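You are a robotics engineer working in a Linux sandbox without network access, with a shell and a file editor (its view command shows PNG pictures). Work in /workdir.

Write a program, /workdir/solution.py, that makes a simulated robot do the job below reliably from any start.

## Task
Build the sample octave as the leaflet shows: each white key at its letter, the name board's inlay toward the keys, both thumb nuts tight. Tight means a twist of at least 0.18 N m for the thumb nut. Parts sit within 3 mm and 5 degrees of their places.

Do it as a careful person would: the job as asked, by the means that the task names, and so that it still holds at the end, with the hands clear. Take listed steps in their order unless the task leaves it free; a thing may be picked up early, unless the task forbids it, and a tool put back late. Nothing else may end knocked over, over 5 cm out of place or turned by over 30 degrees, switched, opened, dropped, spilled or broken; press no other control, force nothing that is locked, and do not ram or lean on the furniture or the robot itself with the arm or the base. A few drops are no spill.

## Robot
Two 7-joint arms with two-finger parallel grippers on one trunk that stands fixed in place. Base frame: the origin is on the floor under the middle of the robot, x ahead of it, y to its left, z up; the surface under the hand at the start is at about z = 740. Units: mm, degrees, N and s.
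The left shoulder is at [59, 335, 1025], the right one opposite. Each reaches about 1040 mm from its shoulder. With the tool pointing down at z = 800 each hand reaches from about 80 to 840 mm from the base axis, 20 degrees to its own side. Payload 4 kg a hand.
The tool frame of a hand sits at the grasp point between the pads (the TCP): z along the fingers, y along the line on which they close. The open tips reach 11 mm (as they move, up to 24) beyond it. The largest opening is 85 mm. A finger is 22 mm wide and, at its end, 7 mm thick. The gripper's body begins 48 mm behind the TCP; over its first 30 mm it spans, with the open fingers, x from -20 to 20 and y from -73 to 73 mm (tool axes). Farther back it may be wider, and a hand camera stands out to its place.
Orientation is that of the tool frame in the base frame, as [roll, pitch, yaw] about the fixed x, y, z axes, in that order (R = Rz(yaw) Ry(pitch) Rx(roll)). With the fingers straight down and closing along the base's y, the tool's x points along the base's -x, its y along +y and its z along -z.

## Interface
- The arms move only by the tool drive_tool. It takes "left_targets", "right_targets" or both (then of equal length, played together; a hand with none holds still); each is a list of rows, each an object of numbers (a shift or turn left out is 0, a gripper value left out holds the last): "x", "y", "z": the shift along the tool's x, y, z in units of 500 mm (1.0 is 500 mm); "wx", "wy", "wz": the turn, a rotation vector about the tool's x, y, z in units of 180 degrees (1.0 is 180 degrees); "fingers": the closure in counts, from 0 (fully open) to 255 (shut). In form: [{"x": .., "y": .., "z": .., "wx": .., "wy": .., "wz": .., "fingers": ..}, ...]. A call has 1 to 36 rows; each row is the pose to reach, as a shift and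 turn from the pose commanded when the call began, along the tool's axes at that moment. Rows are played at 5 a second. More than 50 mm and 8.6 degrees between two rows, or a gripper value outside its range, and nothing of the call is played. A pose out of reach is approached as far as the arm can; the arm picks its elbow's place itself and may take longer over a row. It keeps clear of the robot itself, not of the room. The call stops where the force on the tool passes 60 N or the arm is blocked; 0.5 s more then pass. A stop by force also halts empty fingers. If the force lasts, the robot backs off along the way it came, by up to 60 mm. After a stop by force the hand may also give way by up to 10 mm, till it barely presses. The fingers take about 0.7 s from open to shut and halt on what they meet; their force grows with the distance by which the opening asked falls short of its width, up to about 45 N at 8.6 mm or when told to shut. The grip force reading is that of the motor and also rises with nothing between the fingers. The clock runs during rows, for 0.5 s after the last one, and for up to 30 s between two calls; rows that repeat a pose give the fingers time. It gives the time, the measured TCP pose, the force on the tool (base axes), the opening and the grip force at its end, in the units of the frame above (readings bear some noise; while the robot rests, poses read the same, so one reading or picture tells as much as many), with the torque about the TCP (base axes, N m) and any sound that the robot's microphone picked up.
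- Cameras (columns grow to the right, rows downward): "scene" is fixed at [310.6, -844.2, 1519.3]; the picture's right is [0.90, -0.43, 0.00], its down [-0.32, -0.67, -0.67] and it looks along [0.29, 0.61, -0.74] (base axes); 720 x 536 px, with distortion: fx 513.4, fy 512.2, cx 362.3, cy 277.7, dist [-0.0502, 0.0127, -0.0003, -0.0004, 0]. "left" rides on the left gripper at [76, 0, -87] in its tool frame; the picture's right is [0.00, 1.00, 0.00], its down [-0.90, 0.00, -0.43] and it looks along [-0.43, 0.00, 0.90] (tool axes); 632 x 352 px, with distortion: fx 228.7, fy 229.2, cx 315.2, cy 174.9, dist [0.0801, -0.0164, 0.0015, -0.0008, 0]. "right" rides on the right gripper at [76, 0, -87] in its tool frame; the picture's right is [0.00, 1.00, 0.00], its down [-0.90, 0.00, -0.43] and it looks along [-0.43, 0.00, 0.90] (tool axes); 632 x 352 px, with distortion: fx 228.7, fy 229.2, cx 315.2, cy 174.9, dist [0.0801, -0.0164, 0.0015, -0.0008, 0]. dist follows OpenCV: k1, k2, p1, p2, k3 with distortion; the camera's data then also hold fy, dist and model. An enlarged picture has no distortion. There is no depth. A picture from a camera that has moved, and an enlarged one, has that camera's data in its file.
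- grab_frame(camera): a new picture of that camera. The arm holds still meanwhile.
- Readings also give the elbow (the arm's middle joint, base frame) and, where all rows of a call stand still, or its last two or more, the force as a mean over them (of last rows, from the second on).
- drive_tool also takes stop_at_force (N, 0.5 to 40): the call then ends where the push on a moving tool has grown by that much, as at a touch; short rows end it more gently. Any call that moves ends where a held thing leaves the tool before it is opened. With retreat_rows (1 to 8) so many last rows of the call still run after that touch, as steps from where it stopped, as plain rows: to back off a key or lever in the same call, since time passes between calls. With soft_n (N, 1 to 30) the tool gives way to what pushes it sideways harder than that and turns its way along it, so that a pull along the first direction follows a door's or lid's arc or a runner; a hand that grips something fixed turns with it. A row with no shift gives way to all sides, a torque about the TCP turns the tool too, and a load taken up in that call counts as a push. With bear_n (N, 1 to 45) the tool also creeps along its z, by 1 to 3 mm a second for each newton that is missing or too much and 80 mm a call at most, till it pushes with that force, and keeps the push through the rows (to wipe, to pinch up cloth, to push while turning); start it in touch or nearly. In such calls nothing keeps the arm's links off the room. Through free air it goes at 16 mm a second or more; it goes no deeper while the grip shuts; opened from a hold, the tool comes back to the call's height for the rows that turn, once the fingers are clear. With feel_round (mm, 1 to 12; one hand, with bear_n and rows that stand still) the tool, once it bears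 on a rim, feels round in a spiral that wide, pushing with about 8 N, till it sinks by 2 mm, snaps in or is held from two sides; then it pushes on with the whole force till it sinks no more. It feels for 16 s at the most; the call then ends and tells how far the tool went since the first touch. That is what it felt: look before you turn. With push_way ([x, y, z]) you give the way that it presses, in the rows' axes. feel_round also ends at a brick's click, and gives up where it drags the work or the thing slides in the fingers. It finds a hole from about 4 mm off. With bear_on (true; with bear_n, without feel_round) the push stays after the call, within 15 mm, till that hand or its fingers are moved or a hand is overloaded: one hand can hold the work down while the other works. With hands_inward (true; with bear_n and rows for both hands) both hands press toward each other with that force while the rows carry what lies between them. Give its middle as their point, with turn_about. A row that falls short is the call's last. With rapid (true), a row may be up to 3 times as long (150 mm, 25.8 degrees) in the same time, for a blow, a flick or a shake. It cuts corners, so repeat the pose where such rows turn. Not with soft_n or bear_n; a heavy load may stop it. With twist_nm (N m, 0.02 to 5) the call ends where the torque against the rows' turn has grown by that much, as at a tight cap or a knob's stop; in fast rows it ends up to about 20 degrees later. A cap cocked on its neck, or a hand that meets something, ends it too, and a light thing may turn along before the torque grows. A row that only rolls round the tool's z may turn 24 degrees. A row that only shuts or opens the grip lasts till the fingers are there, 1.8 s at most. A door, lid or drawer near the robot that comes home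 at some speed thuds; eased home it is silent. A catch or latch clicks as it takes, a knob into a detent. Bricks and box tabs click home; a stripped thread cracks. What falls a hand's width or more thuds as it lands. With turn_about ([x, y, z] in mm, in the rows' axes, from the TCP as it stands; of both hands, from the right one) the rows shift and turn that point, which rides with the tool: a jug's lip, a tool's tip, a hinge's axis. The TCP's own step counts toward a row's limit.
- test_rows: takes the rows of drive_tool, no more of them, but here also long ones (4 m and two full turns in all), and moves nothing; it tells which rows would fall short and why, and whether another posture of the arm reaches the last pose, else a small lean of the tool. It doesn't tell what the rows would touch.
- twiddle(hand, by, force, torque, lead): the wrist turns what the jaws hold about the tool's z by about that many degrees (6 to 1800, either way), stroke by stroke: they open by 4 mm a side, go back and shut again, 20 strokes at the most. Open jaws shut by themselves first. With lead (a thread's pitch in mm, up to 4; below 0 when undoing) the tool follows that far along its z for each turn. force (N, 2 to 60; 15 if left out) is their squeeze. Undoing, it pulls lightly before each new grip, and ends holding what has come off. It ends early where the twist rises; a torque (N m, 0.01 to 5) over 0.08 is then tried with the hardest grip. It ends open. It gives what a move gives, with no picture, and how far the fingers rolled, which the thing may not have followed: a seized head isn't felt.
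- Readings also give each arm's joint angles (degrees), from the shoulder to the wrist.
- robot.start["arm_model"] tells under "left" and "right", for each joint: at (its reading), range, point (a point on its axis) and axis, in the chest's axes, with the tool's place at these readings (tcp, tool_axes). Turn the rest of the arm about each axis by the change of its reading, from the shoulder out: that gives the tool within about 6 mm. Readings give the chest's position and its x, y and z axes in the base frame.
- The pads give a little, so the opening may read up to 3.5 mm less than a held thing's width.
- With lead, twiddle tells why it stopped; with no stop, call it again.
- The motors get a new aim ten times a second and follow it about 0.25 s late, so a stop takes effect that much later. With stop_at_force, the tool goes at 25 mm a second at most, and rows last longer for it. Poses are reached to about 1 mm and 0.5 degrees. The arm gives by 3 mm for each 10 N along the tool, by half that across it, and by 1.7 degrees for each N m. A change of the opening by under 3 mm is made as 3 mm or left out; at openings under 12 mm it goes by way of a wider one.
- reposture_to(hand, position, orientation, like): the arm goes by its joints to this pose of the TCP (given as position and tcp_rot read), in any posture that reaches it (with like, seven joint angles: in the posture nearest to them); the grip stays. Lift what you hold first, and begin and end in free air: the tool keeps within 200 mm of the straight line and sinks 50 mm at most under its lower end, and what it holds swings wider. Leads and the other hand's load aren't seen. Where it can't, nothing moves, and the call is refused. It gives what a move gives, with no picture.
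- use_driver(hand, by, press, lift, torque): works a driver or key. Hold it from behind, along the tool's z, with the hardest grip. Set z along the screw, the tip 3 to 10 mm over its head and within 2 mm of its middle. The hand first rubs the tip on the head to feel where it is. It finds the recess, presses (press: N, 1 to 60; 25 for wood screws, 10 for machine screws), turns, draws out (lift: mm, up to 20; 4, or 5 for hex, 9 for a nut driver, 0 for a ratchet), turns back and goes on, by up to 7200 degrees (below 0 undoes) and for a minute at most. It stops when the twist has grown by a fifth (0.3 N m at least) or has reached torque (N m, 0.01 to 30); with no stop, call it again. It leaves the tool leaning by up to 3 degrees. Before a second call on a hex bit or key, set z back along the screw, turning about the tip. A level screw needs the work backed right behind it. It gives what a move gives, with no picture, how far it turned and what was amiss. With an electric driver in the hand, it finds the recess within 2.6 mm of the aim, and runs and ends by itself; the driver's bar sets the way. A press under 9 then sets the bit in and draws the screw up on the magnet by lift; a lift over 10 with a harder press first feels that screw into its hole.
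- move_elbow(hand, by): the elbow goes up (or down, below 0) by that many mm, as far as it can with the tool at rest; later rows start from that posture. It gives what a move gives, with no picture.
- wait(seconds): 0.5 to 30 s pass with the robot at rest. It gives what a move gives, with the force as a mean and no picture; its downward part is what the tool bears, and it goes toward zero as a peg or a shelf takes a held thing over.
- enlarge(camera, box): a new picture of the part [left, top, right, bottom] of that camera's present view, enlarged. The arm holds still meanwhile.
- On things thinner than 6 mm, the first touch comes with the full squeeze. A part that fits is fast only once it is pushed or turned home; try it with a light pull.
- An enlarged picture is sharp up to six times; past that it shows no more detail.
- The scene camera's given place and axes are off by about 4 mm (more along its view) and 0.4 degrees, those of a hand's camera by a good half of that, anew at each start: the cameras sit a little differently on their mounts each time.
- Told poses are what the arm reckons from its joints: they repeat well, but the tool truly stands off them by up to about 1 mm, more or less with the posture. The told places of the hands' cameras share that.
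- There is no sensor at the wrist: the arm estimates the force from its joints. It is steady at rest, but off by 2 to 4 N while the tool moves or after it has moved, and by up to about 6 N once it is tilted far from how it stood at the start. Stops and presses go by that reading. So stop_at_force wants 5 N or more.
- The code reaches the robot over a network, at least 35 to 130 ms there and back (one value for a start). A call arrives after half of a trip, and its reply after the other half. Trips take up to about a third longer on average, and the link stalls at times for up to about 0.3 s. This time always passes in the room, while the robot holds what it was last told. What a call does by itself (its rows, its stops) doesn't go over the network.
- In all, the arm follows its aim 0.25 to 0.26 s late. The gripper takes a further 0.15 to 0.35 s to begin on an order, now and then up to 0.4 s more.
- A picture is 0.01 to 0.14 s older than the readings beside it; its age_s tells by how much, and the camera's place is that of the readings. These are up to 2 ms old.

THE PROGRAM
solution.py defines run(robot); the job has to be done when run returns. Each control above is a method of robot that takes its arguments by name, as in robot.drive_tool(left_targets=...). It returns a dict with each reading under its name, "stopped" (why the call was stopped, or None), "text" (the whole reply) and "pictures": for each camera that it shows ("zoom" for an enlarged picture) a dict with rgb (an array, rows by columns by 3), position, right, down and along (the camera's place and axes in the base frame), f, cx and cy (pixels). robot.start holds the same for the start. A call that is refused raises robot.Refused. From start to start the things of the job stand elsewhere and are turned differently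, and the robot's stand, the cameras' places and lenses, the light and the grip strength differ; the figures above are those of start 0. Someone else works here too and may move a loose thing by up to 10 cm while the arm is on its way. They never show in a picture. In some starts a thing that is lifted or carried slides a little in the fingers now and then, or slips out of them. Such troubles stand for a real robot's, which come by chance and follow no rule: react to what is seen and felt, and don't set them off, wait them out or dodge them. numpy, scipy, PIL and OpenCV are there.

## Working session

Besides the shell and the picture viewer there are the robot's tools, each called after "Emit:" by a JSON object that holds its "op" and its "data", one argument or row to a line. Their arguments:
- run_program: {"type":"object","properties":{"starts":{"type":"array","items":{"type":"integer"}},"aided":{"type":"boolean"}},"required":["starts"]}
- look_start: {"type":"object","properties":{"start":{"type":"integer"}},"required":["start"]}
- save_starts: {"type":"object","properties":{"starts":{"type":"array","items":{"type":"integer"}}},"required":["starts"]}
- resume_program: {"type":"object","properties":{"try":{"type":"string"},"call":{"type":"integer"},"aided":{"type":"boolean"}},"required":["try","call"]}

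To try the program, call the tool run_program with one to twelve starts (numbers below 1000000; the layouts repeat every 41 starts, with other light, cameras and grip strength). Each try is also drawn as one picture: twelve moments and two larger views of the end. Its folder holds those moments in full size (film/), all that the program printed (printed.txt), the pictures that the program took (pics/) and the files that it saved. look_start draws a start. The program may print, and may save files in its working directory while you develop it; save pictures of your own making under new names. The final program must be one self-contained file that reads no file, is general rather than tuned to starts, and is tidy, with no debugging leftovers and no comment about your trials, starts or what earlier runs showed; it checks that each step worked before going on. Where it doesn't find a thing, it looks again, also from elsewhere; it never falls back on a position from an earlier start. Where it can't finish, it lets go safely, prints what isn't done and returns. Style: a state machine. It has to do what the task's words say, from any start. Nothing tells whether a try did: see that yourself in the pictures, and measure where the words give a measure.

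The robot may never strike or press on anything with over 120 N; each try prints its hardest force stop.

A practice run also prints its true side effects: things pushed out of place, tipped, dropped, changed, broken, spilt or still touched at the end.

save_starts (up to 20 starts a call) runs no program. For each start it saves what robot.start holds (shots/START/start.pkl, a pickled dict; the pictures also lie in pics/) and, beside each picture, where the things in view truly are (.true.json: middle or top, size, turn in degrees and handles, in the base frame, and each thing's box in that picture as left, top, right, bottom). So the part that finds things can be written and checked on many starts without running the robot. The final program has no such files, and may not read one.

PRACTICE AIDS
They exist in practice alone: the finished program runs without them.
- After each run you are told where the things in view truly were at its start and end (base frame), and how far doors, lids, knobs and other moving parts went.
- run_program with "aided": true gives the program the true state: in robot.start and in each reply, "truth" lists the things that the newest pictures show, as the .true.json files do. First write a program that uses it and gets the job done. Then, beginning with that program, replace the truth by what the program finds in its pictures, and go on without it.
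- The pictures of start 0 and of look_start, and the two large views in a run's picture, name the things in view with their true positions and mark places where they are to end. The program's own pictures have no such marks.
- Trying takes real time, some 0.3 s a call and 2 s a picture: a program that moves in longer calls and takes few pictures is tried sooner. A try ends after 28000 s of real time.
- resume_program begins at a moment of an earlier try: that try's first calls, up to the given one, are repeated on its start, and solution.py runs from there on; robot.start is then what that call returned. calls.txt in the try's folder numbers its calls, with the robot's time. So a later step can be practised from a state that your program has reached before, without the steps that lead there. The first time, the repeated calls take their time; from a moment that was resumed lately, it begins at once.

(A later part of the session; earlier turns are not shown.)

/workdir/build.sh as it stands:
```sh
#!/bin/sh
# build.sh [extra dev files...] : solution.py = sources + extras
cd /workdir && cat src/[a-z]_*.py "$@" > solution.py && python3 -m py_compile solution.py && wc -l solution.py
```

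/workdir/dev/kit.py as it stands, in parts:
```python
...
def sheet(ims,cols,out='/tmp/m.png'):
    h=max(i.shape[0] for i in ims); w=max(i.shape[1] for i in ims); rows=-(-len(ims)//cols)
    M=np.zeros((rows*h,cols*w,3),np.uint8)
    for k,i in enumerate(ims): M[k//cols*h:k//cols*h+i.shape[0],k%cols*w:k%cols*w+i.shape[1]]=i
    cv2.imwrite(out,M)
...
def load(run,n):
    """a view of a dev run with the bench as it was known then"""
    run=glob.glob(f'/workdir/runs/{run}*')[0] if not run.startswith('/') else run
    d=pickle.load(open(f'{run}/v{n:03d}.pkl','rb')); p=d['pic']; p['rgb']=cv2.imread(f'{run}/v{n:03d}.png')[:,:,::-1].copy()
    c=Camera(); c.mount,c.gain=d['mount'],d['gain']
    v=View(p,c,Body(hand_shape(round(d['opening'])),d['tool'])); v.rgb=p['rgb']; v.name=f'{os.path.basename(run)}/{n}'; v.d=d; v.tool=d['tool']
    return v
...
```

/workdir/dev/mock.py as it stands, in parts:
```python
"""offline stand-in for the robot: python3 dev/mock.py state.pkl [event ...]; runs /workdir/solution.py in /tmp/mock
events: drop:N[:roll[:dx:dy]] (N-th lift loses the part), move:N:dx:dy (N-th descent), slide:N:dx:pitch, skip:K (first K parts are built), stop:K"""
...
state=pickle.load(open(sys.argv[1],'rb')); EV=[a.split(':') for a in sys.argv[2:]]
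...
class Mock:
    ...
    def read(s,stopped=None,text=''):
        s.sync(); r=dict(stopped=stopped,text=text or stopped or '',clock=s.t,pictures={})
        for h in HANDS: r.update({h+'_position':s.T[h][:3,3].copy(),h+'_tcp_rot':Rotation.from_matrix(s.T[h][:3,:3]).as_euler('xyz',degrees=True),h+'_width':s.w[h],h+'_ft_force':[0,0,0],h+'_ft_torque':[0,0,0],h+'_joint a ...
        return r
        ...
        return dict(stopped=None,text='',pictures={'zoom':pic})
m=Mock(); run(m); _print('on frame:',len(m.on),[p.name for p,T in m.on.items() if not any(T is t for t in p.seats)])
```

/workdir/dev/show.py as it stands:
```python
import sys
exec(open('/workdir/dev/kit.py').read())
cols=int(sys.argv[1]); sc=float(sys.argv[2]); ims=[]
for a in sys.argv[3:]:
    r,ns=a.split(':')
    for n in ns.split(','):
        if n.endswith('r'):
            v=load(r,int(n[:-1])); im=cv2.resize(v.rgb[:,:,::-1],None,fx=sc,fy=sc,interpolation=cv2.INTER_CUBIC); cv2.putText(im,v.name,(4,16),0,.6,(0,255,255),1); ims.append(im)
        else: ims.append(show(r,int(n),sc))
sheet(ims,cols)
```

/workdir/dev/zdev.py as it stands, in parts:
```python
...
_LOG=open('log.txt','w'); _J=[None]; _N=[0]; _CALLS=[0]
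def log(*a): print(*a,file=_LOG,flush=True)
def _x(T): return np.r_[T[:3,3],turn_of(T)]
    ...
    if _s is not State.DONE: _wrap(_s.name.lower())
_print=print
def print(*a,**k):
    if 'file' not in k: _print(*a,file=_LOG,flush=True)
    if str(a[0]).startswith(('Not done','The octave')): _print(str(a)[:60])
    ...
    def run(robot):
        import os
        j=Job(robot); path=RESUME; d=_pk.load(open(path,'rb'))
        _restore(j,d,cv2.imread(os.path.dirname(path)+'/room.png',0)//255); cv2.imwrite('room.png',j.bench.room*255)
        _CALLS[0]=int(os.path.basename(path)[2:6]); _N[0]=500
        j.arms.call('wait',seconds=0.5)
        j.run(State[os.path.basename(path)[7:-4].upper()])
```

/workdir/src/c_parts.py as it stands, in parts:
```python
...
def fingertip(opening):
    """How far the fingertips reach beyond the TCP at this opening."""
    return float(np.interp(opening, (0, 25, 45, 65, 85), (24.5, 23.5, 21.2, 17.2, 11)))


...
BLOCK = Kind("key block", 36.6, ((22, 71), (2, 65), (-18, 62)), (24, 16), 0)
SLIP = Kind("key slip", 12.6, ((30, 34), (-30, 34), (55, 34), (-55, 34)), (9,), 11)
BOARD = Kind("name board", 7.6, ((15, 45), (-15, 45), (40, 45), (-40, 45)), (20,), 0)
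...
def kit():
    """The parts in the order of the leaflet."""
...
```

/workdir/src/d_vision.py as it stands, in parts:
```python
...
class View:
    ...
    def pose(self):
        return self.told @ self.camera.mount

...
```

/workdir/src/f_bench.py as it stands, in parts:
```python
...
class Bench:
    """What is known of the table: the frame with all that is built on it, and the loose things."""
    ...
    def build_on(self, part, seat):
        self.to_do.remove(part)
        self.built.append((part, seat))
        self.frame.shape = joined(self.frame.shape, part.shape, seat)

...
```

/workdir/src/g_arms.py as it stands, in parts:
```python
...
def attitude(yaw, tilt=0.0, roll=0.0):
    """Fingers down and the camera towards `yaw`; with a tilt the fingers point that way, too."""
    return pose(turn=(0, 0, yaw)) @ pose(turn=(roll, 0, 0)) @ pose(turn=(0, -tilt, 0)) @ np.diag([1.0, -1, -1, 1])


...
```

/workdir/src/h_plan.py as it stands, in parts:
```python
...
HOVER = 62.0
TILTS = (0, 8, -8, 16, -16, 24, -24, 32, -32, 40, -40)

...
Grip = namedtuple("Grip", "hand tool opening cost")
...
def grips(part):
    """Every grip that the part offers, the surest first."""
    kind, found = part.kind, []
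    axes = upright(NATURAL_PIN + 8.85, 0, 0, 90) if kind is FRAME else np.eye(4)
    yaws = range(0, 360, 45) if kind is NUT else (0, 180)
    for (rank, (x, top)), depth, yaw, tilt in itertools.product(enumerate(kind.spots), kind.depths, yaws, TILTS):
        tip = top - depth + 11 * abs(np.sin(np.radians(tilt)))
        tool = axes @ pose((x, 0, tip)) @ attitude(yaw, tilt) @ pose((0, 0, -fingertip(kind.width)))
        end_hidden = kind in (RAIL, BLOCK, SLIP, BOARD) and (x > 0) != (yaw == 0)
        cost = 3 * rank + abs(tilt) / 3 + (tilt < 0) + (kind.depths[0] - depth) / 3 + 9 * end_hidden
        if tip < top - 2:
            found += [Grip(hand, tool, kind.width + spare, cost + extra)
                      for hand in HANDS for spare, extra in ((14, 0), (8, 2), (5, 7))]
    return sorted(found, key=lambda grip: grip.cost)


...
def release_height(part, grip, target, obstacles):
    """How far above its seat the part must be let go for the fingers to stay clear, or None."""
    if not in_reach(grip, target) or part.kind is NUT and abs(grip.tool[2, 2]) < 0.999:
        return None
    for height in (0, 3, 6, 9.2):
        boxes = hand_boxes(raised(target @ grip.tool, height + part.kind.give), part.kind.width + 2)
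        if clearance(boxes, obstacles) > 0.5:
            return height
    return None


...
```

```bash
cd /workdir; grep -a "==" /tmp/mock/log.txt | cut -c1-170 | sed 's/  */ /g' | head -30; head -12 /tmp/mock/log.txt | cut -c1-150; grep -o "left thumb.*" runs/016_start*/log.txt | grep ":\[" | cut -c1-250; sed -n '/^def _wrap/,/^for _s/p' dev/zdev.py | cut -c1-120
```

```text
key C: shown 0.89 error 0.5 [ 0.  -0.   0.4]
key D: shown 0.89 error 0.5 [0.  0.  0.5]
key E: shown 0.97 error 0.5 [-0.   0.1  0.3]
sharp 1: shown 0.67 error 0.4 [ 0.3  0.  -0.1]
sharp 2: shown 0.88 error 1.3 [-0.  -0.   0.2]
key F: shown 0.78 error 0.9 [ 0.1 -0.1  0.8]
key G: shown 0.72 error 0.7 [-0.   0.   0.3]
key A: shown 0.93 error 0.4 [ 0.1  0.  -0.2]
key B: shown 0.92 error 0.5 [-0.1  0.  -0.1]
sharp 3: shown 0.89 error 1.7 [ 0.4 -0.1  0.7]
sharp 4: shown 0.75 error 1.6 [0.5 0.  0.5]
sharp 5: shown 0.75 error 0.8 [0.3 0.  0.2]
runs/016_start0/log.txt:left thumb nut:[ 691 -543   -6] right thumb nut:[ 774 -515   -6] bass key block:[529 388  10] treble key block:[ 552 -525  180] key slip:[661 453 178] name board:[ 791  389 -164]
runs/016_start16/log.txt:left thumb nut:[ 820 -462   -2] right thumb nut:[ 825 -395   -3] bass key block:[577 492   0] treble key block:[ 612 -421    0] key slip:- name board:[922 482 165]
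runs/016_start3/log.txt:left thumb nut:[ 704 -568    2] right thumb nut:[ 885 -548   -6] bass key block:[593 348  -6] treble key block:[ 566 -585   -1] key slip:[ 617  410 -176] name board:[ 831  366 -179]
runs/016_start5/log.txt:left thumb nut:[ 753 -572    0] right thumb nut:[ 980 -476   -2] bass key block:[561 349  -3] treble key block:[ 616 -565    5] key slip:[555 397   1] name board:[874 371 150]
def _wrap(name):
    f=getattr(Job,name)
    def g(self):
        _J[0]=self; t0=_tm.process_time()
        log(f"{name} call {_CALLS[0]} t={self.arms.reading['clock']:.0f} pic {_N[0]}")
        if name in('choose','aim','approach','carry','recover','check','screw','lower'): _pk.dump(_dump(self),open(f'st{
        try: r=f(self)
        except Trouble as e: log('  TROUBLE',e); raise
        t=self.transfer
        if name=='choose' and r is State.APPROACH:
            log('==',t.part.name,t.grip.hand,'at',_x(t.part.pose)[[0,1,5]],'grip',t.grip.tool[:3,3],'z',t.grip.tool[:3,2
        if name=='survey':
            log('  mounts',[_x(c.mount) for c in self.arms.cameras.values()],'cpu %.1f'%(_tm.process_time()-t0))
            log('  '+' '.join(f"{p.name}:{'-' if p.pose is None else _x(p.pose)[[0,1,5]].round().astype(int)}" for p in 
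            if self.bench.room is not None: cv2.imwrite('room.png',self.bench.room*255)
        if name=='aim': log('   slid',_x(t.grip.tool@inverse(self.hold)))
        if name in('grip',): log('   w',self.arms.opening(t.grip.hand),'J',self.arms.reading[t.grip.hand+'_joint angles'
        return r
    setattr(Job,name,g)
for _s in State:
```

```bash
cd /workdir; python3 - <<'E'
p='dev/zdev.py'; s=open(p).read()
s=s.replace("def log(*a): print(*a,file=_LOG,flush=True)","_print=print\ndef log(*a): _print(*a,file=_LOG,flush=True)").replace("_print=print\ndef print(","def print(")
open(p,'w').write(s)
p='src/h_plan.py'; s=open(p).read()
s=s.replace("TILTS = (0, 8, -8, 16, -16, 24, -24, 32, -32, 40, -40)","TILTS = (0, 8, -8, 16, -16, 24, -24, 32, -32, 40, -40, 48, 56)")
s=s.replace("""        tip = top - depth + 11 * abs(np.sin(np.radians(tilt)))
        tool = axes @ pose((x, 0, tip)) @ attitude(yaw, tilt) @ pose((0, 0, -fingertip(kind.width)))
""","""        corner = 10 * np.clip(tilt / 24, -1, 1)
        tool = axes @ pose((x, 0, top - depth)) @ attitude(yaw, tilt) @ pose((corner, 0, -fingertip(kind.width)))
""")
s=s.replace("""        if tip < top - 2:
            found += [Grip(hand, tool, kind.width + spare, cost + extra)
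                      for hand in HANDS for spare, extra in ((14, 0), (8, 2), (5, 7))]
""","""        found += [Grip(hand, tool, kind.width + spare, cost + extra)
                  for hand in HANDS for spare, extra in ((14, 0), (8, 2), (5, 7))]
""")
open(p,'w').write(s)
p='dev/mock.py'; s=open(p).read()
s=s.replace("m=Mock(); run(m);","m=Mock()\nif state['built']:\n    _init=Bench.__init__\n    def _i(b):\n        _init(b)\n        for n,T in state['built']: b.build_on(next(p for p in b.to_do if p.name==n),T)\n    Bench.__init__=_i\nrun(m);")
open(p,'w').write(s)
E
cp $(ls /tmp/mock/st*_choose.pkl | tail -1) /tmp/late.pkl; ./build.sh dev/zdev.py; time python3 dev/mock.py /tmp/late.pkl 2>&1 | tail; grep -v "^   fit\|^   feel\|^   w \|^   slid\| call .* t=" /tmp/mock/log.txt | cut -c1-200 | sed 's/  */ /g'
```

```text
1637 solution.py
('Not done:', 'key slip, name board')
on frame: 17 ['key C', 'key D', 'key E', 'sharp 1', 'sharp 2', 'key F', 'key G', 'key A', 'key B', 'sharp 3', 'sharp 4', 'sharp 5', 'stop rail', 'left thumb nut']
 mounts [array([ 1.08, -1.29, 2.21, 0.04, 0.07, 0. ]), array([ 1.14, -1.27, 2.18, 0.03, 0.03, -0.02])] cpu 47.3
 frame:[ 330 -110 0] right thumb nut:[ 979 -475 -2] bass key block:[580 480 -3] treble key block:[ 619 -719 5] key slip:[ 554 397 -179] name board:[874 371 150]
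== right thumb nut right at [ 978.99 -475.2 -2.06] grip [-10.6 0. 26.3] z [ 0.74 0. -0.67] flip False cost 16.0 to [ 740. -480. -89.85] table 0 cpu 0.2
== right thumb nut right at [ 740. -480. -89.85] grip [ 0. 0. 26.57] z [ 0. 0. -1.] flip False cost 0.0 to [ 601.58 -212.03 -89.85] seat 0 cpu 0.3
 call 68 twiddle the fingers rolled 1970 degrees / stopped: the twist at the wrist rose to the torque asked for
right thumb nut: shown 0.99 error 2.1 [-0.3 0. -1.5]
== bass key block left at [580.1 480.12 -2.68] grip [22. 0. 69.17] z [ 0. 0. -1.] flip False cost 0.0 to [417.71 -7.2 0.16] seat 0 cpu 0.3
bass key block: shown 1.00 error 0.2 [-0. -0.2 -0.1]
== treble key block right at [ 619.37 -718.85 4.93] grip [22. 0. 69.17] z [ 0. 0. -1.] flip False cost 0.0 to [ 418.22 -212.56 0.1 ] seat 0 cpu 0.3
treble key block: shown 1.00 error 0.3 [0.1 0.1 0.2]
 TROUBLE there is no way to take the key slip
choose: there is no way to take the key slip
 mounts [array([ 1.08, -1.29, 2.21, 0.04, 0.07, 0. ]), array([ 1.14, -1.27, 2.18, 0.03, 0.03, -0.02])] cpu 42.5
 frame:[ 330 -110 0] key slip:[ 554 397 -179] name board:[874 371 150]
 TROUBLE there is no way to take the key slip
choose: there is no way to take the key slip
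 mounts [array([ 1.08, -1.29, 2.21, 0.04, 0.07, 0. ]), array([ 1.14, -1.27, 2.18, 0.03, 0.03, -0.02])] cpu 41.7
 frame:[ 330 -110 0] key slip:[ 554 397 -179] name board:[874 371 150]
 TROUBLE there is no way to take the key slip
choose: there is no way to take the key slip
 mounts [array([ 1.08, -1.29, 2.21, 0.04, 0.07, 0. ]), array([ 1.14, -1.27, 2.18, 0.03, 0.03, -0.02])] cpu 38.1
 frame:[ 330 -110 0] key slip:[ 554 397 -179] name board:[874 371 150]
 TROUBLE there is no way to take the key slip
choose: there is no way to take the key slip
 mounts [array([ 1.08, -1.29, 2.21, 0.04, 0.07, 0. ]), array([ 1.14, -1.27, 2.18, 0.03, 0.03, -0.02])] cpu 38.7
 frame:[ 330 -110 0] key slip:[ 554 397 -179] name board:[874 371 150]
 TROUBLE there is no way to take the key slip
choose: there is no way to take the key slip
 mounts [array([ 1.08, -1.29, 2.21, 0.04, 0.07, 0. ]), array([ 1.14, -1.27, 2.18, 0.03, 0.03, -0.02])] cpu 38.1
 frame:[ 330 -110 0] key slip:[ 554 397 -179] name board:[874 371 150]
 TROUBLE there is no way to take the key slip
choose: there is no way to take the key slip
 mounts [array([ 1.08, -1.29, 2.21, 0.04, 0.07, 0. ]), array([ 1.14, -1.27, 2.18, 0.03, 0.03, -0.02])] cpu 38.8
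 frame:[ 330 -110 0] key slip:[ 554 397 -179] name board:[874 371 150]
 TROUBLE there is no way to take the key slip
choose: there is no way to take the key slip
 mounts [array([ 1.08, -1.29, 2.21, 0.04, 0.07, 0. ]), array([ 1.14, -1.27, 2.18, 0.03, 0.03, -0.02])] cpu 42.1
 frame:[ 330 -110 0] key slip:[ 554 397 -179] name board:[874 371 150]
 TROUBLE there is no way to take the key slip
choose: there is no way to take the key slip
 mounts [array([ 1.08, -1.29, 2.21, 0.04, 0.07, 0. ]), array([ 1.14, -1.27, 2.18, 0.03, 0.03, -0.02])] cpu 45.4
 frame:[ 330 -110 0] key slip:[ 554 397 -179] name board:[874 371 150]
Not done: key slip, name board
real	4m12.598s
user	6m35.916s
sys	0m13.796s
```

```bash
cd /workdir; sed -i 's/(-55, 34)), (9,), 11)/(-55, 34)), (8,), 10)/' src/c_parts.py; sed -i 's/for height in (0, 3, 6, 9.2):/for height in (0, 3, 6, 9.2, 10.5):/' src/h_plan.py; cp $(ls /tmp/mock/st*_choose.pkl | tail -1) /tmp/late.pkl; ./build.sh dev/zdev.py; time python3 dev/mock.py /tmp/late.pkl 2>&1 | tail; grep -v "^   fit\|^   feel\|^   w \|^   slid\| call .* t=" /tmp/mock/log.txt | cut -c1-200 | sed 's/  */ /g' | head -20
```

```text
1637 solution.py
('The octave is built.',)
on frame: 19 ['key C', 'key D', 'key E', 'sharp 1', 'sharp 2', 'key F', 'key G', 'key A', 'key B', 'sharp 3', 'sharp 4', 'sharp 5', 'stop rail', 'left thumb nut', 'right thumb nut', 'bass key block', 'treble key block']
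 mounts [array([ 1.07, -1.31, 2.21, 0.03, 0.08, 0. ]), array([ 1.17, -1.25, 2.2 , 0.03, 0.02, -0.02])] cpu 43.1
 frame:[ 329 -110 0] key slip:[ 554 397 -179] name board:[874 371 150]
== key slip left at [ 554.33 397.45 -179.33] grip [-30. 0. 50.] z [ 0. 0. -1.] flip True cost 3.0 to [ 321.71 -109.73 90.15] seat 10.5 cpu 0.4
 call 54 drive_tool 
 call 58 drive_tool 
 call 64 drive_tool 
 MOCK hand hits key G left 0
 MOCK hand hits key A left 0
 MOCK hand hits key G left 0
 MOCK hand hits key A left 0
key slip: shown 1.00 error 0.5 [-0. 0. -0.3]
== name board left at [873.8 371.31 150.34] grip [15.71 0. 51.17] z [-0.41 0. -0.91] flip False cost 9.0 to [ 487.86 -109.65 90.1 ] seat 0 cpu 0.1
name board: shown 1.00 error 0.5 [-0.2 -0. 0.3]
The octave is built.
real	0m34.554s
user	0m54.214s
sys	0m3.784s
```

Emit:
{"op": "run_program", "data": {
  "starts": [0,3,5,16]
}}

```text
start 0: the program ran to its end; ended at 888 s after 512 calls; force stops 0; side effects: none; picture: runs/018_start0/film.png
truly, at the start (base frame, mm): sample key frame middle [608.0, -74.0, 783.0], turned -89.0 degrees; natural key middle [577.0, 200.0, 755.0], turned -88.0 degrees; sharp key middle [575.0, 135.0, 759.0], turned -92.0 degrees; natural key middle [556.0, -235.0, 755.0], turned -90.0 degrees; sharp key middle [661.0, -272.0, 759.0], turned -89.0 degrees; natural key middle [568.0, -473.0, 755.0], turned -89.0 degrees; natural key middle [648.0, -361.0, 755.0], turned -91.0 degrees; sharp key middle [666.0, 242.0, 759.0], turned -90.0 degrees; natural key middle [637.0, 88.0, 755.0], turned -88.0 degrees; sharp key middle [699.0, -404.0, 759.0], turned -89.0 degrees; natural key middle [644.0, 287.0, 755.0], turned -91.0 degrees; sharp key middle [666.0, 332.0, 759.0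], turned -90.0 degrees; natural key middle [655.0, -321.0, 755.0], turned -90.0 degrees; bass key block middle [529.0, 388.0, 784.0], turned -80.0 degrees; treble key block middle [554.0, -525.0, 784.0], turned 90.0 degrees; key slip middle [661.0, 454.0, 757.0], turned -2.0 degrees
truly, at the end (base frame, mm): sample key frame middle [524.0, -73.0, 783.0], turned -89.0 degrees; natural key middle [520.0, -2.0, 791.0], turned -89.0 degrees; sharp key middle [575.0, 135.0, 759.0], turned -92.0 degrees; natural key middle [292.0, -50.0, 755.0], turned -8.0 degrees; sharp key middle [661.0, -272.0, 759.0], turned -89.0 degrees; natural key middle [568.0, -473.0, 755.0], turned -89.0 degrees; natural key middle [648.0, -361.0, 755.0], turned -91.0 degrees; sharp key middle [666.0, 242.0, 759.0], turned -90.0 degrees; natural key middle [637.0, 88.0, 755.0], turned -88.0 degrees; sharp key middle [699.0, -404.0, 759.0], turned -89.0 degrees; natural key middle [644.0, 287.0, 755.0], turned -91.0 degrees; sharp key middle [666.0, 332.0, 759.0], turned -90.0 degrees; natural key middle [655.0, -321.0, 755.0], turned -90.0 degrees; bass key block middle [529.0, 388.0, 784.0], turned -80.0 degrees; treble key block middle [554.0, -525.0, 784.0], turned 90.0 degrees; key slip middle [661.0, 454.0, 757.0], turned -2.0 degrees
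('Not done:', 'key D, key E, sharp 1, sharp 2, key F, key G,

start 3: the program ran to its end; ended at 1173 s after 723 calls; force stops 0; side effects: none; picture: runs/018_start3/film.png
truly, at the start (base frame, mm): sample key frame middle [704.0, -116.0, 783.0], turned -90.0 degrees; natural key middle [723.0, 137.0, 755.0], turned -90.0 degrees; sharp key middle [724.0, 94.0, 759.0], turned -89.0 degrees; natural key middle [701.0, -284.0, 755.0], turned -90.0 degrees; sharp key middle [684.0, -332.0, 759.0], turned -91.0 degrees; natural key middle [669.0, -511.0, 755.0], turned -91.0 degrees; natural key middle [678.0, -423.0, 755.0], turned -90.0 degrees; sharp key middle [631.0, 185.0, 759.0], turned -85.0 degrees; natural key middle [701.0, 51.0, 755.0], turned 92.0 degrees; sharp key middle [721.0, -472.0, 759.0], turned -89.0 degrees; natural key middle [698.0, 232.0, 755.0], turned -90.0 degrees; sharp key middle [729.0, 273.0, 759.0], turned -88.0 degrees; natural key middle [681.0, -372.0, 755.0], turned -91.0 degrees; bass key block middle [593.0, 345.0, 784.0], turned -96.0 degrees; treble key block middle [567.0, -587.0, 784.0], turned -91.0 degrees; key slip middle [616.0, 406.0, 757.0], turned 4.0 degrees
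truly, at the end (base frame, mm): sample key frame middle [488.0, -116.0, 783.0], turned -89.0 degrees; natural key middle [486.0, -45.0, 791.0], turned -89.0 degrees; sharp key middle [515.0, -48.0, 833.0], turned -92.0 degrees; natural key middle [486.0, -69.0, 791.0], turned -90.0 degrees; sharp key middle [740.0, -122.0, 759.0], turned 0.0 degrees; natural key middle [486.0, -93.0, 791.0], turned -89.0 degrees; natural key middle [678.0, -423.0, 755.0], turned -90.0 degrees; sharp key middle [545.0, -110.0, 816.0], turned -89.0 degrees; natural key middle [701.0, 51.0, 755.0], turned 92.0 degrees; sharp key middle [511.0, -55.0, 795.0], turned -89.0 degrees; natural key middle [698.0, 232.0, 755.0], turned -90.0 degrees; sharp key middle [729.0, 273.0, 759.0], turned -88.0 degrees; natural key middle [681.0, -372.0, 755.0], turned -91.0 degrees; bass key block middle [593.0, 345.0, 784.0], turned -96.0 degrees; treble key block middle [567.0, -587.0, 784.0], turned -91.0 degrees; key slip middle [616.0, 406.0, 757.0], turned 4.0 degrees
('Not done:', 'sharp 2, key F, key G, key A, key B, sharp 3,

start 5: the program ran to its end; ended at 721 s after 419 calls; force stops 0; side effects: none; picture: runs/018_start5/film.png
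truly, at the start (base frame, mm): sample key frame middle [699.0, -110.0, 783.0], turned -90.0 degrees; natural key middle [700.0, 153.0, 755.0], turned -91.0 degrees; sharp key middle [716.0, 102.0, 759.0], turned -90.0 degrees; natural key middle [678.0, -274.0, 755.0], turned -90.0 degrees; sharp key middle [684.0, -316.0, 759.0], turned -90.0 degrees; natural key middle [690.0, -507.0, 755.0], turned -90.0 degrees; natural key middle [786.0, -430.0, 755.0], turned -89.0 degrees; sharp key middle [716.0, 192.0, 759.0], turned -90.0 degrees; natural key middle [679.0, 65.0, 755.0], turned -90.0 degrees; sharp key middle [716.0, -467.0, 759.0], turned -90.0 degrees; natural key middle [787.0, 236.0, 755.0], turned 93.0 degrees; sharp key middle [667.0, 294.0, 759.0], turned -87.0 degrees; natural key middle [682.0, -369.0, 755.0], turned -89.0 degrees; bass key block middle [560.0, 349.0, 784.0], turned -93.0 degrees; treble key block middle [615.0, -566.0, 784.0], turned -85.0 degrees; key slip middle [554.0, 397.0, 757.0], turned 0.0 degrees
truly, at the end (base frame, mm): sample key frame middle [501.0, -111.0, 783.0], turned -91.0 degrees; natural key middle [499.0, -40.0, 791.0], turned -91.0 degrees; sharp key middle [716.0, 102.0, 759.0], turned -90.0 degrees; natural key middle [499.0, -63.0, 791.0], turned -91.0 degrees; sharp key middle [684.0, -316.0, 759.0], turned -90.0 degrees; natural key middle [690.0, -507.0, 755.0], turned -90.0 degrees; natural key middle [786.0, -430.0, 755.0], turned -89.0 degrees; sharp key middle [716.0, 192.0, 759.0], turned -90.0 degrees; natural key middle [679.0, 65.0, 755.0], turned -90.0 degrees; sharp key middle [716.0, -467.0, 759.0], turned -90.0 degrees; natural key middle [787.0, 236.0, 755.0], turned 93.0 degrees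; sharp key middle [667.0, 294.0, 759.0], turned -87.0 degrees; natural key middle [682.0, -369.0, 755.0], turned -89.0 degrees; bass key block middle [560.0, 349.0, 784.0], turned -93.0 degrees; treble key block middle [615.0, -566.0, 784.0], turned -85.0 degrees; key slip middle [554.0, 397.0, 757.0], turned 0.0 degrees
('Not done:', 'key E, sharp 1, sharp 2, key F, key G, key A,

start 16: the program ran to its end; ended at 721 s after 423 calls; force stops 0; side effects: none; picture: runs/018_start16/film.png
truly, at the start (base frame, mm): sample key frame middle [681.0, 43.0, 783.0], turned -94.0 degrees; natural key middle [643.0, 295.0, 755.0], turned -90.0 degrees; sharp key middle [716.0, 252.0, 759.0], turned -90.0 degrees; natural key middle [700.0, -131.0, 755.0], turned -92.0 degrees; sharp key middle [735.0, -182.0, 759.0], turned -92.0 degrees; natural key middle [619.0, -367.0, 755.0], turned -91.0 degrees; natural key middle [681.0, -277.0, 755.0], turned -90.0 degrees; sharp key middle [715.0, 337.0, 759.0], turned -91.0 degrees; natural key middle [698.0, 215.0, 755.0], turned -92.0 degrees; sharp key middle [685.0, -323.0, 759.0], turned -91.0 degrees; natural key middle [685.0, 382.0, 755.0], turned -90.0 degrees; sharp key middle [686.0, 425.0, 759.0], turned -93.0 degrees; natural key middle [702.0, -224.0, 755.0], turned -90.0 degrees; bass key block middle [576.0, 493.0, 784.0], turned -90.0 degrees; treble key block middle [612.0, -423.0, 784.0], turned -90.0 degrees; key slip middle [657.0, 548.0, 757.0], turned 2.0 degrees
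truly, at the end (base frame, mm): sample key frame middle [416.0, 44.0, 783.0], turned -94.0 degrees; natural key middle [418.0, 114.0, 791.0], turned -94.0 degrees; sharp key middle [716.0, 252.0, 759.0], turned -90.0 degrees; natural key middle [418.0, 91.0, 791.0], turned -94.0 degrees; sharp key middle [735.0, -182.0, 759.0], turned -92.0 degrees; natural key middle [619.0, -367.0, 755.0], turned -91.0 degrees; natural key middle [681.0, -277.0, 755.0], turned -90.0 degrees; sharp key middle [715.0, 337.0, 759.0], turned -91.0 degrees; natural key middle [698.0, 215.0, 755.0], turned -92.0 degrees; sharp key middle [685.0, -323.0, 759.0], turned -91.0 degrees; natural key middle [685.0, 382.0, 755.0], turned -90.0 degrees; sharp key middle [686.0, 425.0, 759.0], turned -93.0 degrees; natural key middle [702.0, -224.0, 755.0], turned -90.0 degrees; bass key block middle [576.0, 493.0, 784.0], turned -90.0 degrees; treble key block middle [612.0, -423.0, 784.0], turned -90.0 degrees; key slip middle [657.0, 548.0, 757.0], turned 2.0 degrees
('Not done:', 'key E, sharp 1, sharp 2, key F, key G, key A,
```

```bash
cd /workdir; cat > dev/brief.sh <<'E'
#!/bin/sh
# brief.sh run : troubles and transfers of a run
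grep -a -B1 "TROUBLE" $1/log.txt >/dev/null
awk '/^==/{printf "%s\n", substr($0,1,200)} /TROUBLE/{print "   " prev; print} /shown/{print} {prev=$0}' $1/log.txt | sed 's/  */ /g; s/\[ /[/g; s/\.[0-9][0-9]*\( \|\]\)/\1/g; s/grip \[[^]]*\] //; s/ cpu.*//' | cut -c1-${2:-130}
E
chmod +x dev/brief.sh; for s in 0 5 16; do echo "### $s"; dev/brief.sh runs/018_start$s | head -16; done
```

```text
### 0
== frame left at [438 -75 0] z [0. 0. -1.] flip True cost 0 to [348 -75 0] table 0
 fit v028 64 q 0 [0 0 0. -0. -0. 0]
 TROUBLE the frame is not between the fingers
== frame left at [437 -75 0] z [0. 0. -1.] flip True cost 0 to [347 -75 0] table 0
== key C left at [589 206 2] z [0. 0. -1.] flip False cost 0 to [533 4 0] seat 0
 call 102 drive_tool stopped in row 4 (left hand): the held thing left the tool; the commanded pose is now the 
 TROUBLE stopped in row 4 (left hand): the held thing left the tool; the commanded pose is now the measured one
== key C left at [587 207 2] z [0. 0. -1.] flip False cost 0 to [532 2 1] seat 0
key C: shown 0 error 1 [-0 0. 0]
== key D right at [568 -234 0] z [0. 0. -1.] flip False cost 0 to [532 -25 1] seat 0
 off 166 right 14 [2 -11 26] [0 0 -0] F [0.1, -1.2, -0] J [175.3, -68.6, 91.1, 86.6, 68.8, 89.9, -80]
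 TROUBLE the right arm fell short
 off 169 right 11 [26 3 45] [0 0 9 ] F [-1.0, 0.2, -0] J [175.2, -62.9, 90.5, 125.7, 67.9, 73.7, -36]
 TROUBLE the right arm fell short
== key D right at [292 -36 81] z [0. 0. -1.] flip False cost 0 to [532 -24 1] seat 0
 feel from [0 2 63] [-0 -0. 0] to [0 1 56] [0 0 0] F [0 1 -0] w 26.4
### 5
== frame right at [530 -109 -0] z [0. 0. -1.] flip False cost 0 to [330 -109 -0] table 0
== key C left at [712 158 -0] z [0. 0. -1.] flip False cost 0 to [511 -35 -0] seat 0
key C: shown 0 error 2 [-0 0. 0]
== key D right at [690 -273 0 ] z [0. 0. -1.] flip False cost 0 to [512 -62 -0] seat 0
key D: shown 0 error 1 [-0 0. 0]
== treble key block right at [615 -565 4] z [0. 0. -1.] flip False cost 0 to [460. -560. 94] table 0
 fit v038 6 q 0 [-0 -0 -0. 0. -0. 0]
 TROUBLE the treble key block is not where it was
== treble key block right at [615 -565 4] z [0. 0. -1.] flip False cost 0 to [460. -560. 94] table 0
 fit v063 6 q 0 [-0 -0 -0. 0. -0. 0]
 TROUBLE the treble key block is not where it was
== treble key block right at [615 -565 4] z [0. 0. -1.] flip False cost 0 to [460. -560. 94] table 0
 fit v088 6 q 0 [0 -0 -0. 0. -0. 0]
 TROUBLE the treble key block is not where it was
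== treble key block right at [615 -565 4] z [0. 0. -1.] flip False cost 0 to [460. -560. 94] table 0
 fit v113 6 q 0 [-2 -0 -0. 0. -0. 0]
### 16
== frame left at [511 54 -3] z [-0. -0 -0] flip True cost 2 to [251 54 -3] table 0
== key C left at [655 300 -0] z [0. 0. -1.] flip False cost 0 to [435 119 -3] seat 0
key C: shown 0 error 1 [-0 0 1]
== key D right at [711 -130 -1] z [0. 0. -1.] flip False cost 0 to [429 90 -3] seat 0
key D: shown 0 error 1 [0 0. 0]
== treble key block right at [612 -421 0] z [0. 0. -1.] flip False cost 0 to [380. -400. 90] table 0
 fit v039 6 q 0 [-0 -0 -0. -0. 0. 0]
 TROUBLE the treble key block is not where it was
== treble key block right at [612 -421 0] z [0. 0. -1.] flip False cost 0 to [380. -400. 90] table 0
 fit v064 6 q 0 [-0 -0 -0. -0. 0. 0]
 TROUBLE the treble key block is not where it was
== key E right at [631 -370 -0] z [0. 0. -1.] flip False cost 0 to [427 63 -3] seat 0
 feel from [-2 0 61] [0 -0 0] to [0 0 8] [-0. -0. 0] F [0. 0 2. ] w 27.2
 TROUBLE the hand met something on its way to the key E
== treble key block right at [612 -421 -0] z [0. 0. -1.] flip False cost 0 to [380. -400. 89] table 0
 fit v114 6 q 0 [0 -0 -0. 0. -0. 1]
```

```bash
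cd /workdir; dev/brief.sh runs/018_start3 | head -50
```

```text
== frame right at [534 -116 0 ] z [0. 0. -1.] flip False cost 0 to [314 -116 0 ] table 0
== key C left at [734 142 -0] z [0. 0. -1.] flip False cost 0 to [498 -39 0] seat 0
key C: shown 0 error 1 [-0 -0. 0]
== key D right at [713 -283 0] z [0. 0. -1.] flip False cost 0 to [498 -68 0] seat 0
key D: shown 0 error 1 [0 0. 0]
== treble key block right at [567 -585 -0] z [0. 0. -1.] flip False cost 0 to [540. -640. -0] table 0
 fit v039 6 q 0 [-1 -0 -0. 0. -0. 0]
 TROUBLE the treble key block is not where it was
== treble key block right at [567 -585 -0] z [0. 0. -1.] flip False cost 0 to [540. -640. -0] table 0
 fit v064 6 q 0 [-1 1 -0. 0. -0. -0]
 TROUBLE the treble key block is not where it was
== treble key block right at [567 -585 -0 ] z [0. 0. -1.] flip False cost 0 to [460. -600. -0] table 0
 fit v089 6 q 0 [-1 1 -0. 0. -0. -0]
 TROUBLE the treble key block is not where it was
== treble key block right at [567 -585 -0] z [0. 0. -1.] flip False cost 0 to [540. -640. -0] table 0
 fit v114 6 q 0 [-0 -0 -0. 0. -0. 1]
 TROUBLE the treble key block is not where it was
== treble key block right at [566 -585 -0] z [0. 0. -1.] flip False cost 0 to [540. -640. -0] table 0
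 fit v139 6 q 0 [-0 -0 -0. 0. -0. 0]
 TROUBLE the treble key block is not where it was
== key E right at [682 -515 -1] z [0. 0. -1.] flip False cost 0 to [498 -96 0] seat 0
key E: shown 0 error 1 [-0 -0. 0]
== sharp 1 left at [634 186 4] z [0. 0. -1.] flip False cost 0 to [516 -54 0] seat 3
 feel from [-0 0 40 ] [0 -0 0] to [-0 -0 28. ] [-0 0 0] F [-0 0 1. ] w 10.7
 TROUBLE the sharp 1 doesn't go home
 call 356 drive_tool stopped in row 5 (left hand): the held thing left the tool; the commanded pose is now the 
 TROUBLE stopped in row 5 (left hand): the held thing left the tool; the commanded pose is now the measured one
== sharp 1 right at [726 -470 0 ] z [0. 0. -1.] flip False cost 0 to [515 -53 0] seat 3
sharp 1: shown 0 error 1 [-0 -0. -1. ]
== sharp 2 right at [688 -331 -1] z [0. 0. -1.] flip False cost 0 to [516 -82 0] seat 3
 off 451 right 6 [-0 2 11] [0 -4 0] F [-3.5, -0.6, 15] J [175.5, -61.3, 93.5, 127.6, 95.8, 86.2, -123]
 TROUBLE the right arm fell short
 feel from [0 -0 11] [-0 0 -0] to [0 -0 10] [-0 0 -0] F [-0 -2 -1] w 11.9
 TROUBLE the sharp 2 doesn't go home
== bass key block left at [591 345 -5] z [0. 0. -1.] flip False cost 0 to [460. 240. 84] table 0
 fit v257 6 q 0 [-1 -0 -0. -0. -0. -0]
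 TROUBLE the bass key block is not where it was
== sharp 2 left at [728 94 1] z [0. 0. -1.] flip False cost 0 to [516 -82 0] seat 3
 feel from [0 0 41] [-0 0 0 ] to [-0 -0 31] [-0 0 0 ] F [0 -1 2] w 10.7
 TROUBLE the sharp 2 doesn't go home
== sharp 2 right at [500. -280. 0] z [0. 0. -1.] flip False cost 0 to [516 -82. 0] seat 3
 fit v308 6 q 0 [0 0 1 -0 0 0]
 TROUBLE the sharp 2 doesn't show in the hand
== sharp 2 right at [500. -280. 0] z [0. 0. -1.] flip False cost 0 to [516 -82 0] seat 3
 fit v317 6 q 0 [-0 -0 0 -0 1 0. ]
 TROUBLE the sharp 2 doesn't show in the hand
== sharp 2 right at [500. -280. 0] z [0. 0. -1.] flip False cost 0 to [516 -82 0] seat 3
 fit v334 6 q 0 [-0 0 -1 -0 0 0]
 TROUBLE the sharp 2 doesn't show in the hand
 off 720 right 14 [14 -170 88] [0 0 0] F [0.0, 0.4, -1] J [175.4, -59.4, 92.1, 114.4, 83.1, 82.5, -110]
```

```bash
cd /workdir; cat > dev/brief.sh <<'E'
#!/bin/sh
awk '/^==/{printf "%s\n", substr($0,1,220)} /TROUBLE/{print "   " prev; print} /shown/{print} {prev=$0}' $1/log.txt | sed 's/  */ /g; s/\[ /[/g; s/ \]/]/g; s/\([0-9][0-9]\)\.[0-9]*/\1/g; s/\(\.[0-9]\)[0-9]/\1/g; s/ z \[0. 0. -1.\]//; s/ cpu.*//; s/ flip False//' | cut -c1-${2:-130}
E
grep -a -A22 "^== sharp 1 left" runs/018_start3/log.txt | grep -v " call .* t=" | sed 's/  */ /g' | cut -c1-160; grep -a "fit v028" runs/018_start0/log.txt;  grep -a -o "J \[.*" runs/018_start3/log.txt | cut -c1-60 | head -12; python3 dev/show.py 2 1.2 018_start0:28 018_start5:38 018_start3:187,308
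```

```text
== sharp 1 left at [634.45 186.72 4.78] grip [-62. 0. 50.06] z [ 0. 0. -1.] flip False cost 0.0 to [516.38 -54.41 0.47] seat 3 cpu 0.3
 fit v168 6 q 0.78 [ 0.48 -0.84 -0. -0. -0. 0.04]
 feel from [-1.82 0.39 61.44] [-0.1 -0.1 0.43] to [-0.32 0.59 -0.06] [-0.2 -0.1 -0.07] F [2. 1.3 0.8] w 26.1
 fit v169 6 q 0.84 [ 0.08 -0.22 -0. 0. -0. 0.03]
 w 10.7 J [-132.3, -65.5, -110.3, 85.6, -62.8, 73.3, 24.5]
 fit v170 6 q 0.73 [ 0.56 -0.03 1.45 -0. -0.68 0.01]
 fit v170 6 q 0.72 [ 0.72 0.09 0.4 -0. -0.61 0.07]
 fit v170 82 q 0.95 [-0.25 2.08 0.87 0.16 -0. -0.6 ]
 fit v171 6 q 0.73 [ 0.83 0.07 -0.26 -0. -0.7 0.05]
 fit v171 6 q 0.74 [ 0.78 0.06 0.82 -0. -0.82 0.04]
 fit v171 82 q 0.94 [ 0.03 -0.01 0.6 0.16 -0.01 0.03]
 fit v172 6 q 0.59 [ 0.04 0.14 -0.82 0.01 -0.42 -0.11]
 fit v172 6 q 0.55 [ 0.34 -0.04 0.43 0.01 -0.25 -0.17]
 fit v172 82 q 0.94 [-0.24 0.38 0.73 0.15 0.01 -0.01]
 slid [ -7.93 0.17 -14.39 -0. 10.58 -0.07]
 call 323 drive_tool stopped in row 7 (left hand): the force on the tool changed by as much as was asked; the c
 feel from [-0.17 -0.09 41.11] [-0.17 0.04 0.08] to [ 0.13 0.31 17.51] [0.03 0.64 0.08] F [-0.2 -1.9 0.3] w 10.7
   fit v028 64 q 0.38 [ 0.2   0.01  0.   -0.   -0.    0.06]
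J [20.3, 69.1, 8.9, 36.6, -8.5, 74.5, 75.6]
J [31.5, 43.6, 9.4, 96.3, -9.8, 40.4, 73.3]
J [32.2, 33.3, 10.2, 91.1, -6.6, 55.8, 70.5]
J [6.7, 65.6, -27.3, 51.1, 26.9, 68.1, -29.1]
J [18.0, 58.5, 30.0, 67.8, -29.4, 60.7, 14.1]
J [134.7, -70.9, 115.9, 69.6, 62.0, 74.4, -17.3]
J [-132.3, -65.5, -110.3, 85.6, -62.8, 73.3, 24.5]
J [138.8, -75.4, 105.7, 65.7, 69.8, 82.4, -20.3]
J [146.7, -71.1, 107.9, 80.4, 67.6, 76.7, -42.3]
J [172.7, -46.7, 107.8, 117.9, 76.4, 61.4, -103.7]
J [175.5, -61.3, 93.5, 127.6, 95.8, 86.2, -123.3]
J [174.2, -59.9, 91.7, 126.6, 93.6, 86.1, -121.2]
```

View /tmp/m.png

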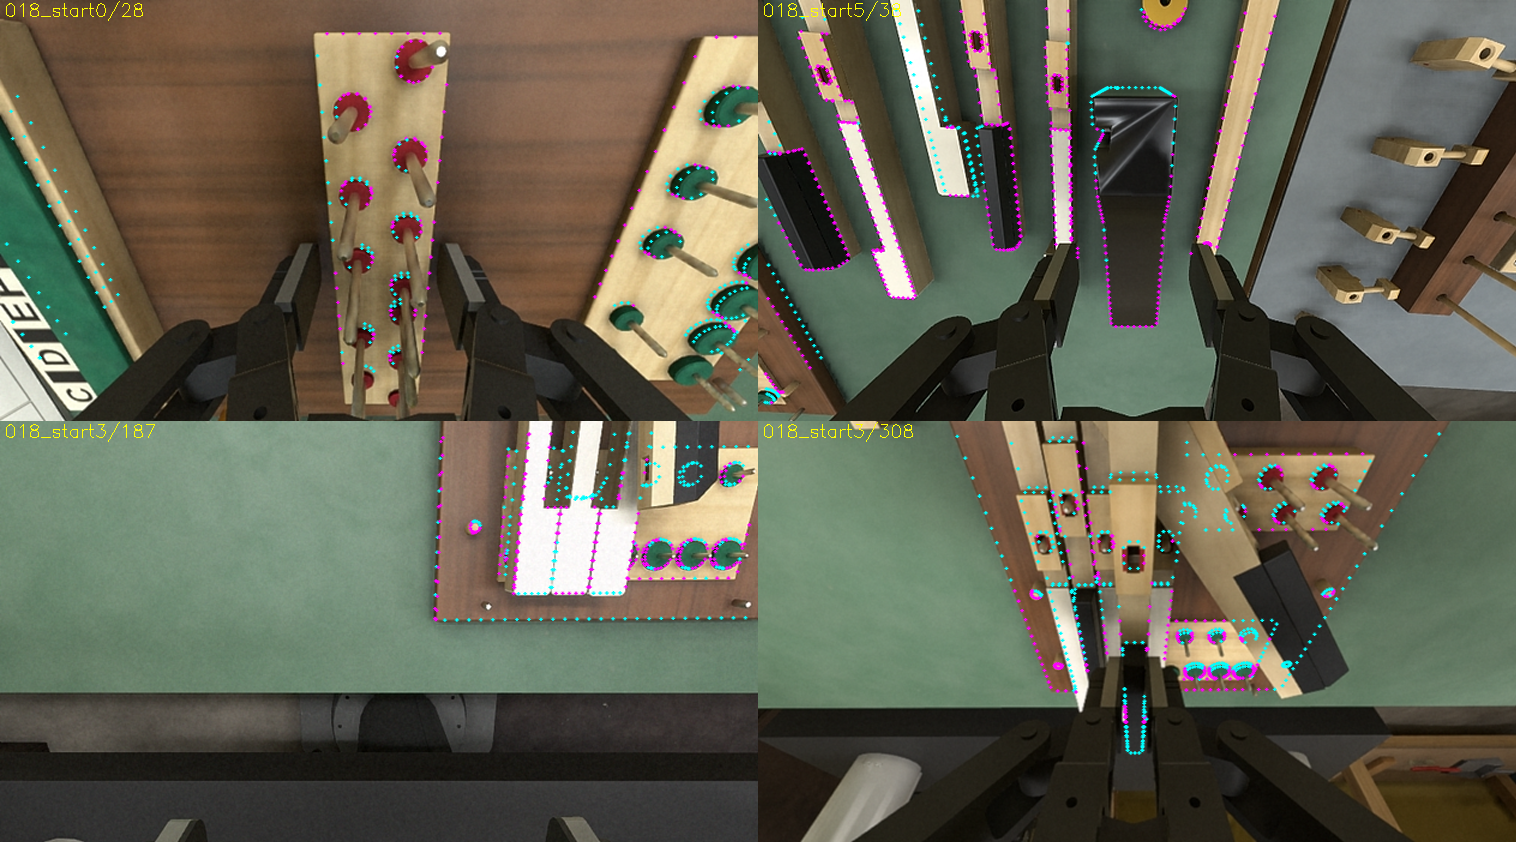

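```bash
cd /workdir; grep -a -A9 "^== sharp 1 right" runs/018_start3/log.txt | grep -v " call .* t=" | sed 's/  */ /g' | cut -c1-130 | tail -3; grep -a "slid" runs/018_start*/log.txt | sed 's/  */ /g' | cut -c6-80 | head -22;  cat > /tmp/a.py <<'E'
exec(open('/workdir/dev/kit.py').read())
ims=[]
for n in (169,170,171,172,210,211):
    v=load('018_start3',n); im=v.rgb[:,250:380,::-1]; im=cv2.resize(np.uint8(255*(im/255.)**.6),None,fx=2,fy=2,interpolation=cv2.INTER_CUBIC); cv2.putText(im,str(n),(4,16),0,.6,(0,255,255),1); ims.append(im)
sheet(ims,6)
E
python3 /tmp/a.py
```

```text
 fit v208 6 q 0.83 [-0.13 -0.25 0. -0. 0. 0.01]
 w 10.7 J [138.8, -75.4, 105.7, 65.7, 69.8, 82.4, -20.3]
 fit v209 6 q 0.78 [ 0.94 0.31 2.85 0. -0.72 0.12]
018_start0/log.txt: slid [ 0.55 0.08 0.39 -0. -2.43 -0.15]
018_start16/log.txt: slid [ 1.78 0.35 0.32 -0.02 -2.09 -0.08]
018_start16/log.txt: slid [ 0.12 0.22 -0.88 -0.01 -1.02 0.01]
018_start3/log.txt: slid [ 0.5 -0.26 -0.31 0.01 -1.12 -0.13]
018_start3/log.txt: slid [ 0.38 0.18 -0.07 -0. -2.04 0.06]
018_start3/log.txt: slid [ 1.17 -0.04 -0.59 0. -0.45 -0.03]
018_start3/log.txt: slid [ -7.93 0.17 -14.39 -0. 10.58 -0.07]
018_start3/log.txt: slid [ -5.4 0.33 -10.27 0. 8.8 0.01]
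018_start3/log.txt: slid [ -6.91 0.44 -12.52 0.01 9.97 0.1 ]
018_start3/log.txt: slid [ -8.82 0.74 -15.84 0.02 10.94 0.2 ]
018_start3/log.txt: slid [-11.04 1.04 -16.78 0.03 18.38 0.5 ]
018_start3/log.txt: slid [-20.23 0.78 -26.06 0.03 31.21 0.83]
018_start3/log.txt: slid [ -8.44 0.74 -14.72 0.02 11.43 0.4 ]
018_start3/log.txt: slid [-1.34 0.49 -2.87 0.06 2.33 0.16]
018_start3/log.txt: slid [ -8.44 0.28 -14.25 -0.02 12.85 0.22]
018_start3/log.txt: slid [ -5.73 0.06 -11.53 -0.03 11.69 0.18]
018_start3/log.txt: slid [-14.51 -0.29 -21.48 -0.11 23.49 -0.29]
018_start3/log.txt: slid [-10.74 0.25 -21.3 0.06 17.84 0.58]
018_start3/log.txt: slid [-14.63 0.72 -26.21 0.07 22.52 0.83]
018_start3/log.txt: slid [-15.12 0.1 -32.27 0.03 23.81 0.66]
018_start3/log.txt: slid [-3.14 0.56 -6.57 -0.01 4.28 0.32]
018_start3/log.txt: slid [ -5.44 0.89 -10.14 -0.02 7.82 0.47]
```

View /tmp/m.png

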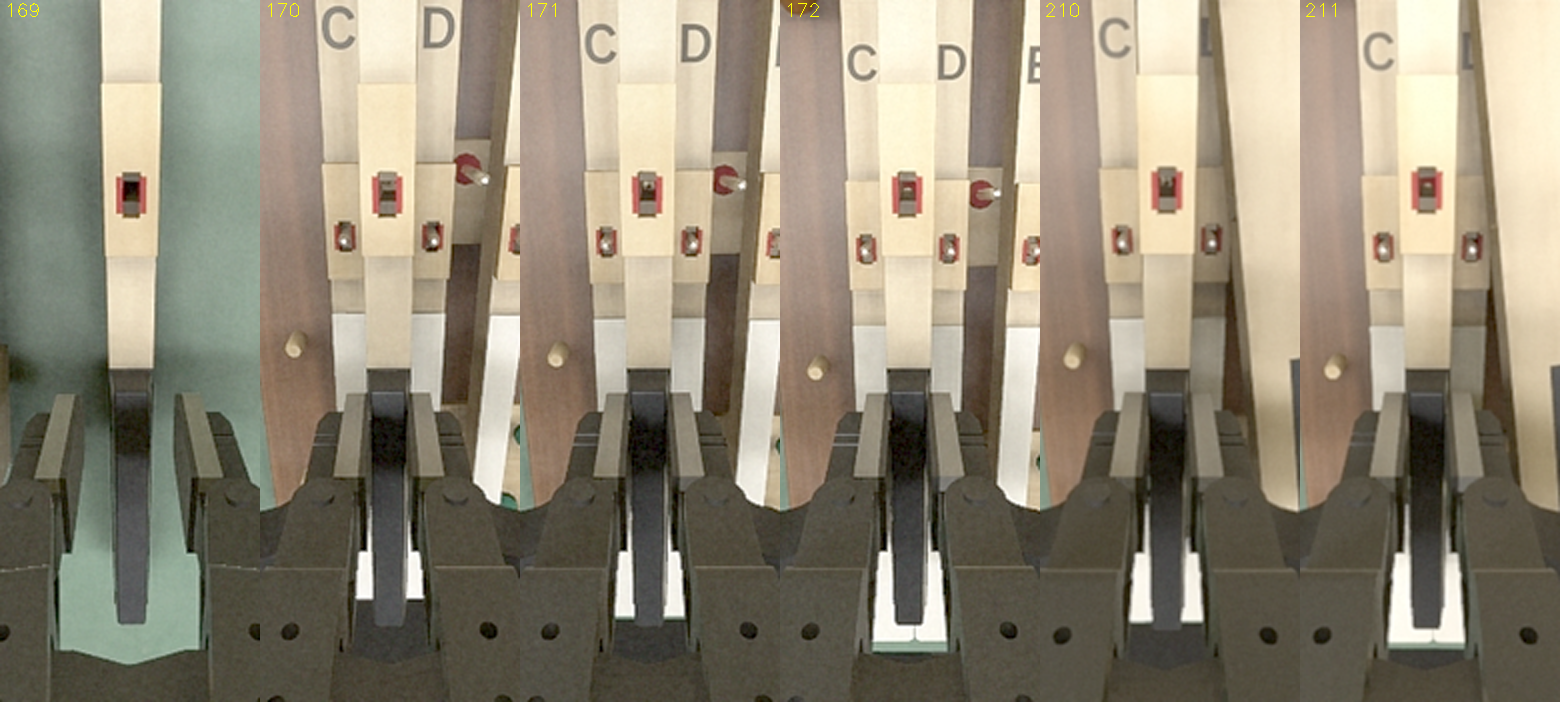

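```bash
cd /workdir; grep -a "frame:\[" runs/018_start16/log.txt runs/018_start3/log.txt runs/018_start5/log.txt runs/018_start0/log.txt | grep -o "start[0-9]*/\|[a-zA-Z0-9 ]*:-" | tr '\n' ' ' | sed 's/start/\nstart/g' | sort | uniq -c; cat > /tmp/a.py <<'E'
exec(open('/workdir/dev/kit.py').read())
ims=[]
for r,n in (('018_start5',38),('018_start3',39),('018_start16',39),('018_start3',257)):
    v=load(r,n); im=v.rgb[30:290,240:390,::-1]; im=cv2.resize(np.uint8(255*(im/255.)**.55),None,fx=2.5,fy=2.5,interpolation=cv2.INTER_CUBIC); ims.append(im)
sheet(ims,4)
E
python3 /tmp/a.py
```

```text
      1 
     11 start0/ 
      3 start16/ 
      3 start16/  bass key block:-  key slip:- 
      3 start16/  treble key block:- 
      5 start3/ 
      3 start3/  sharp 5:- 
      1 start3/  treble key block:- 
      9 start5/ 
```

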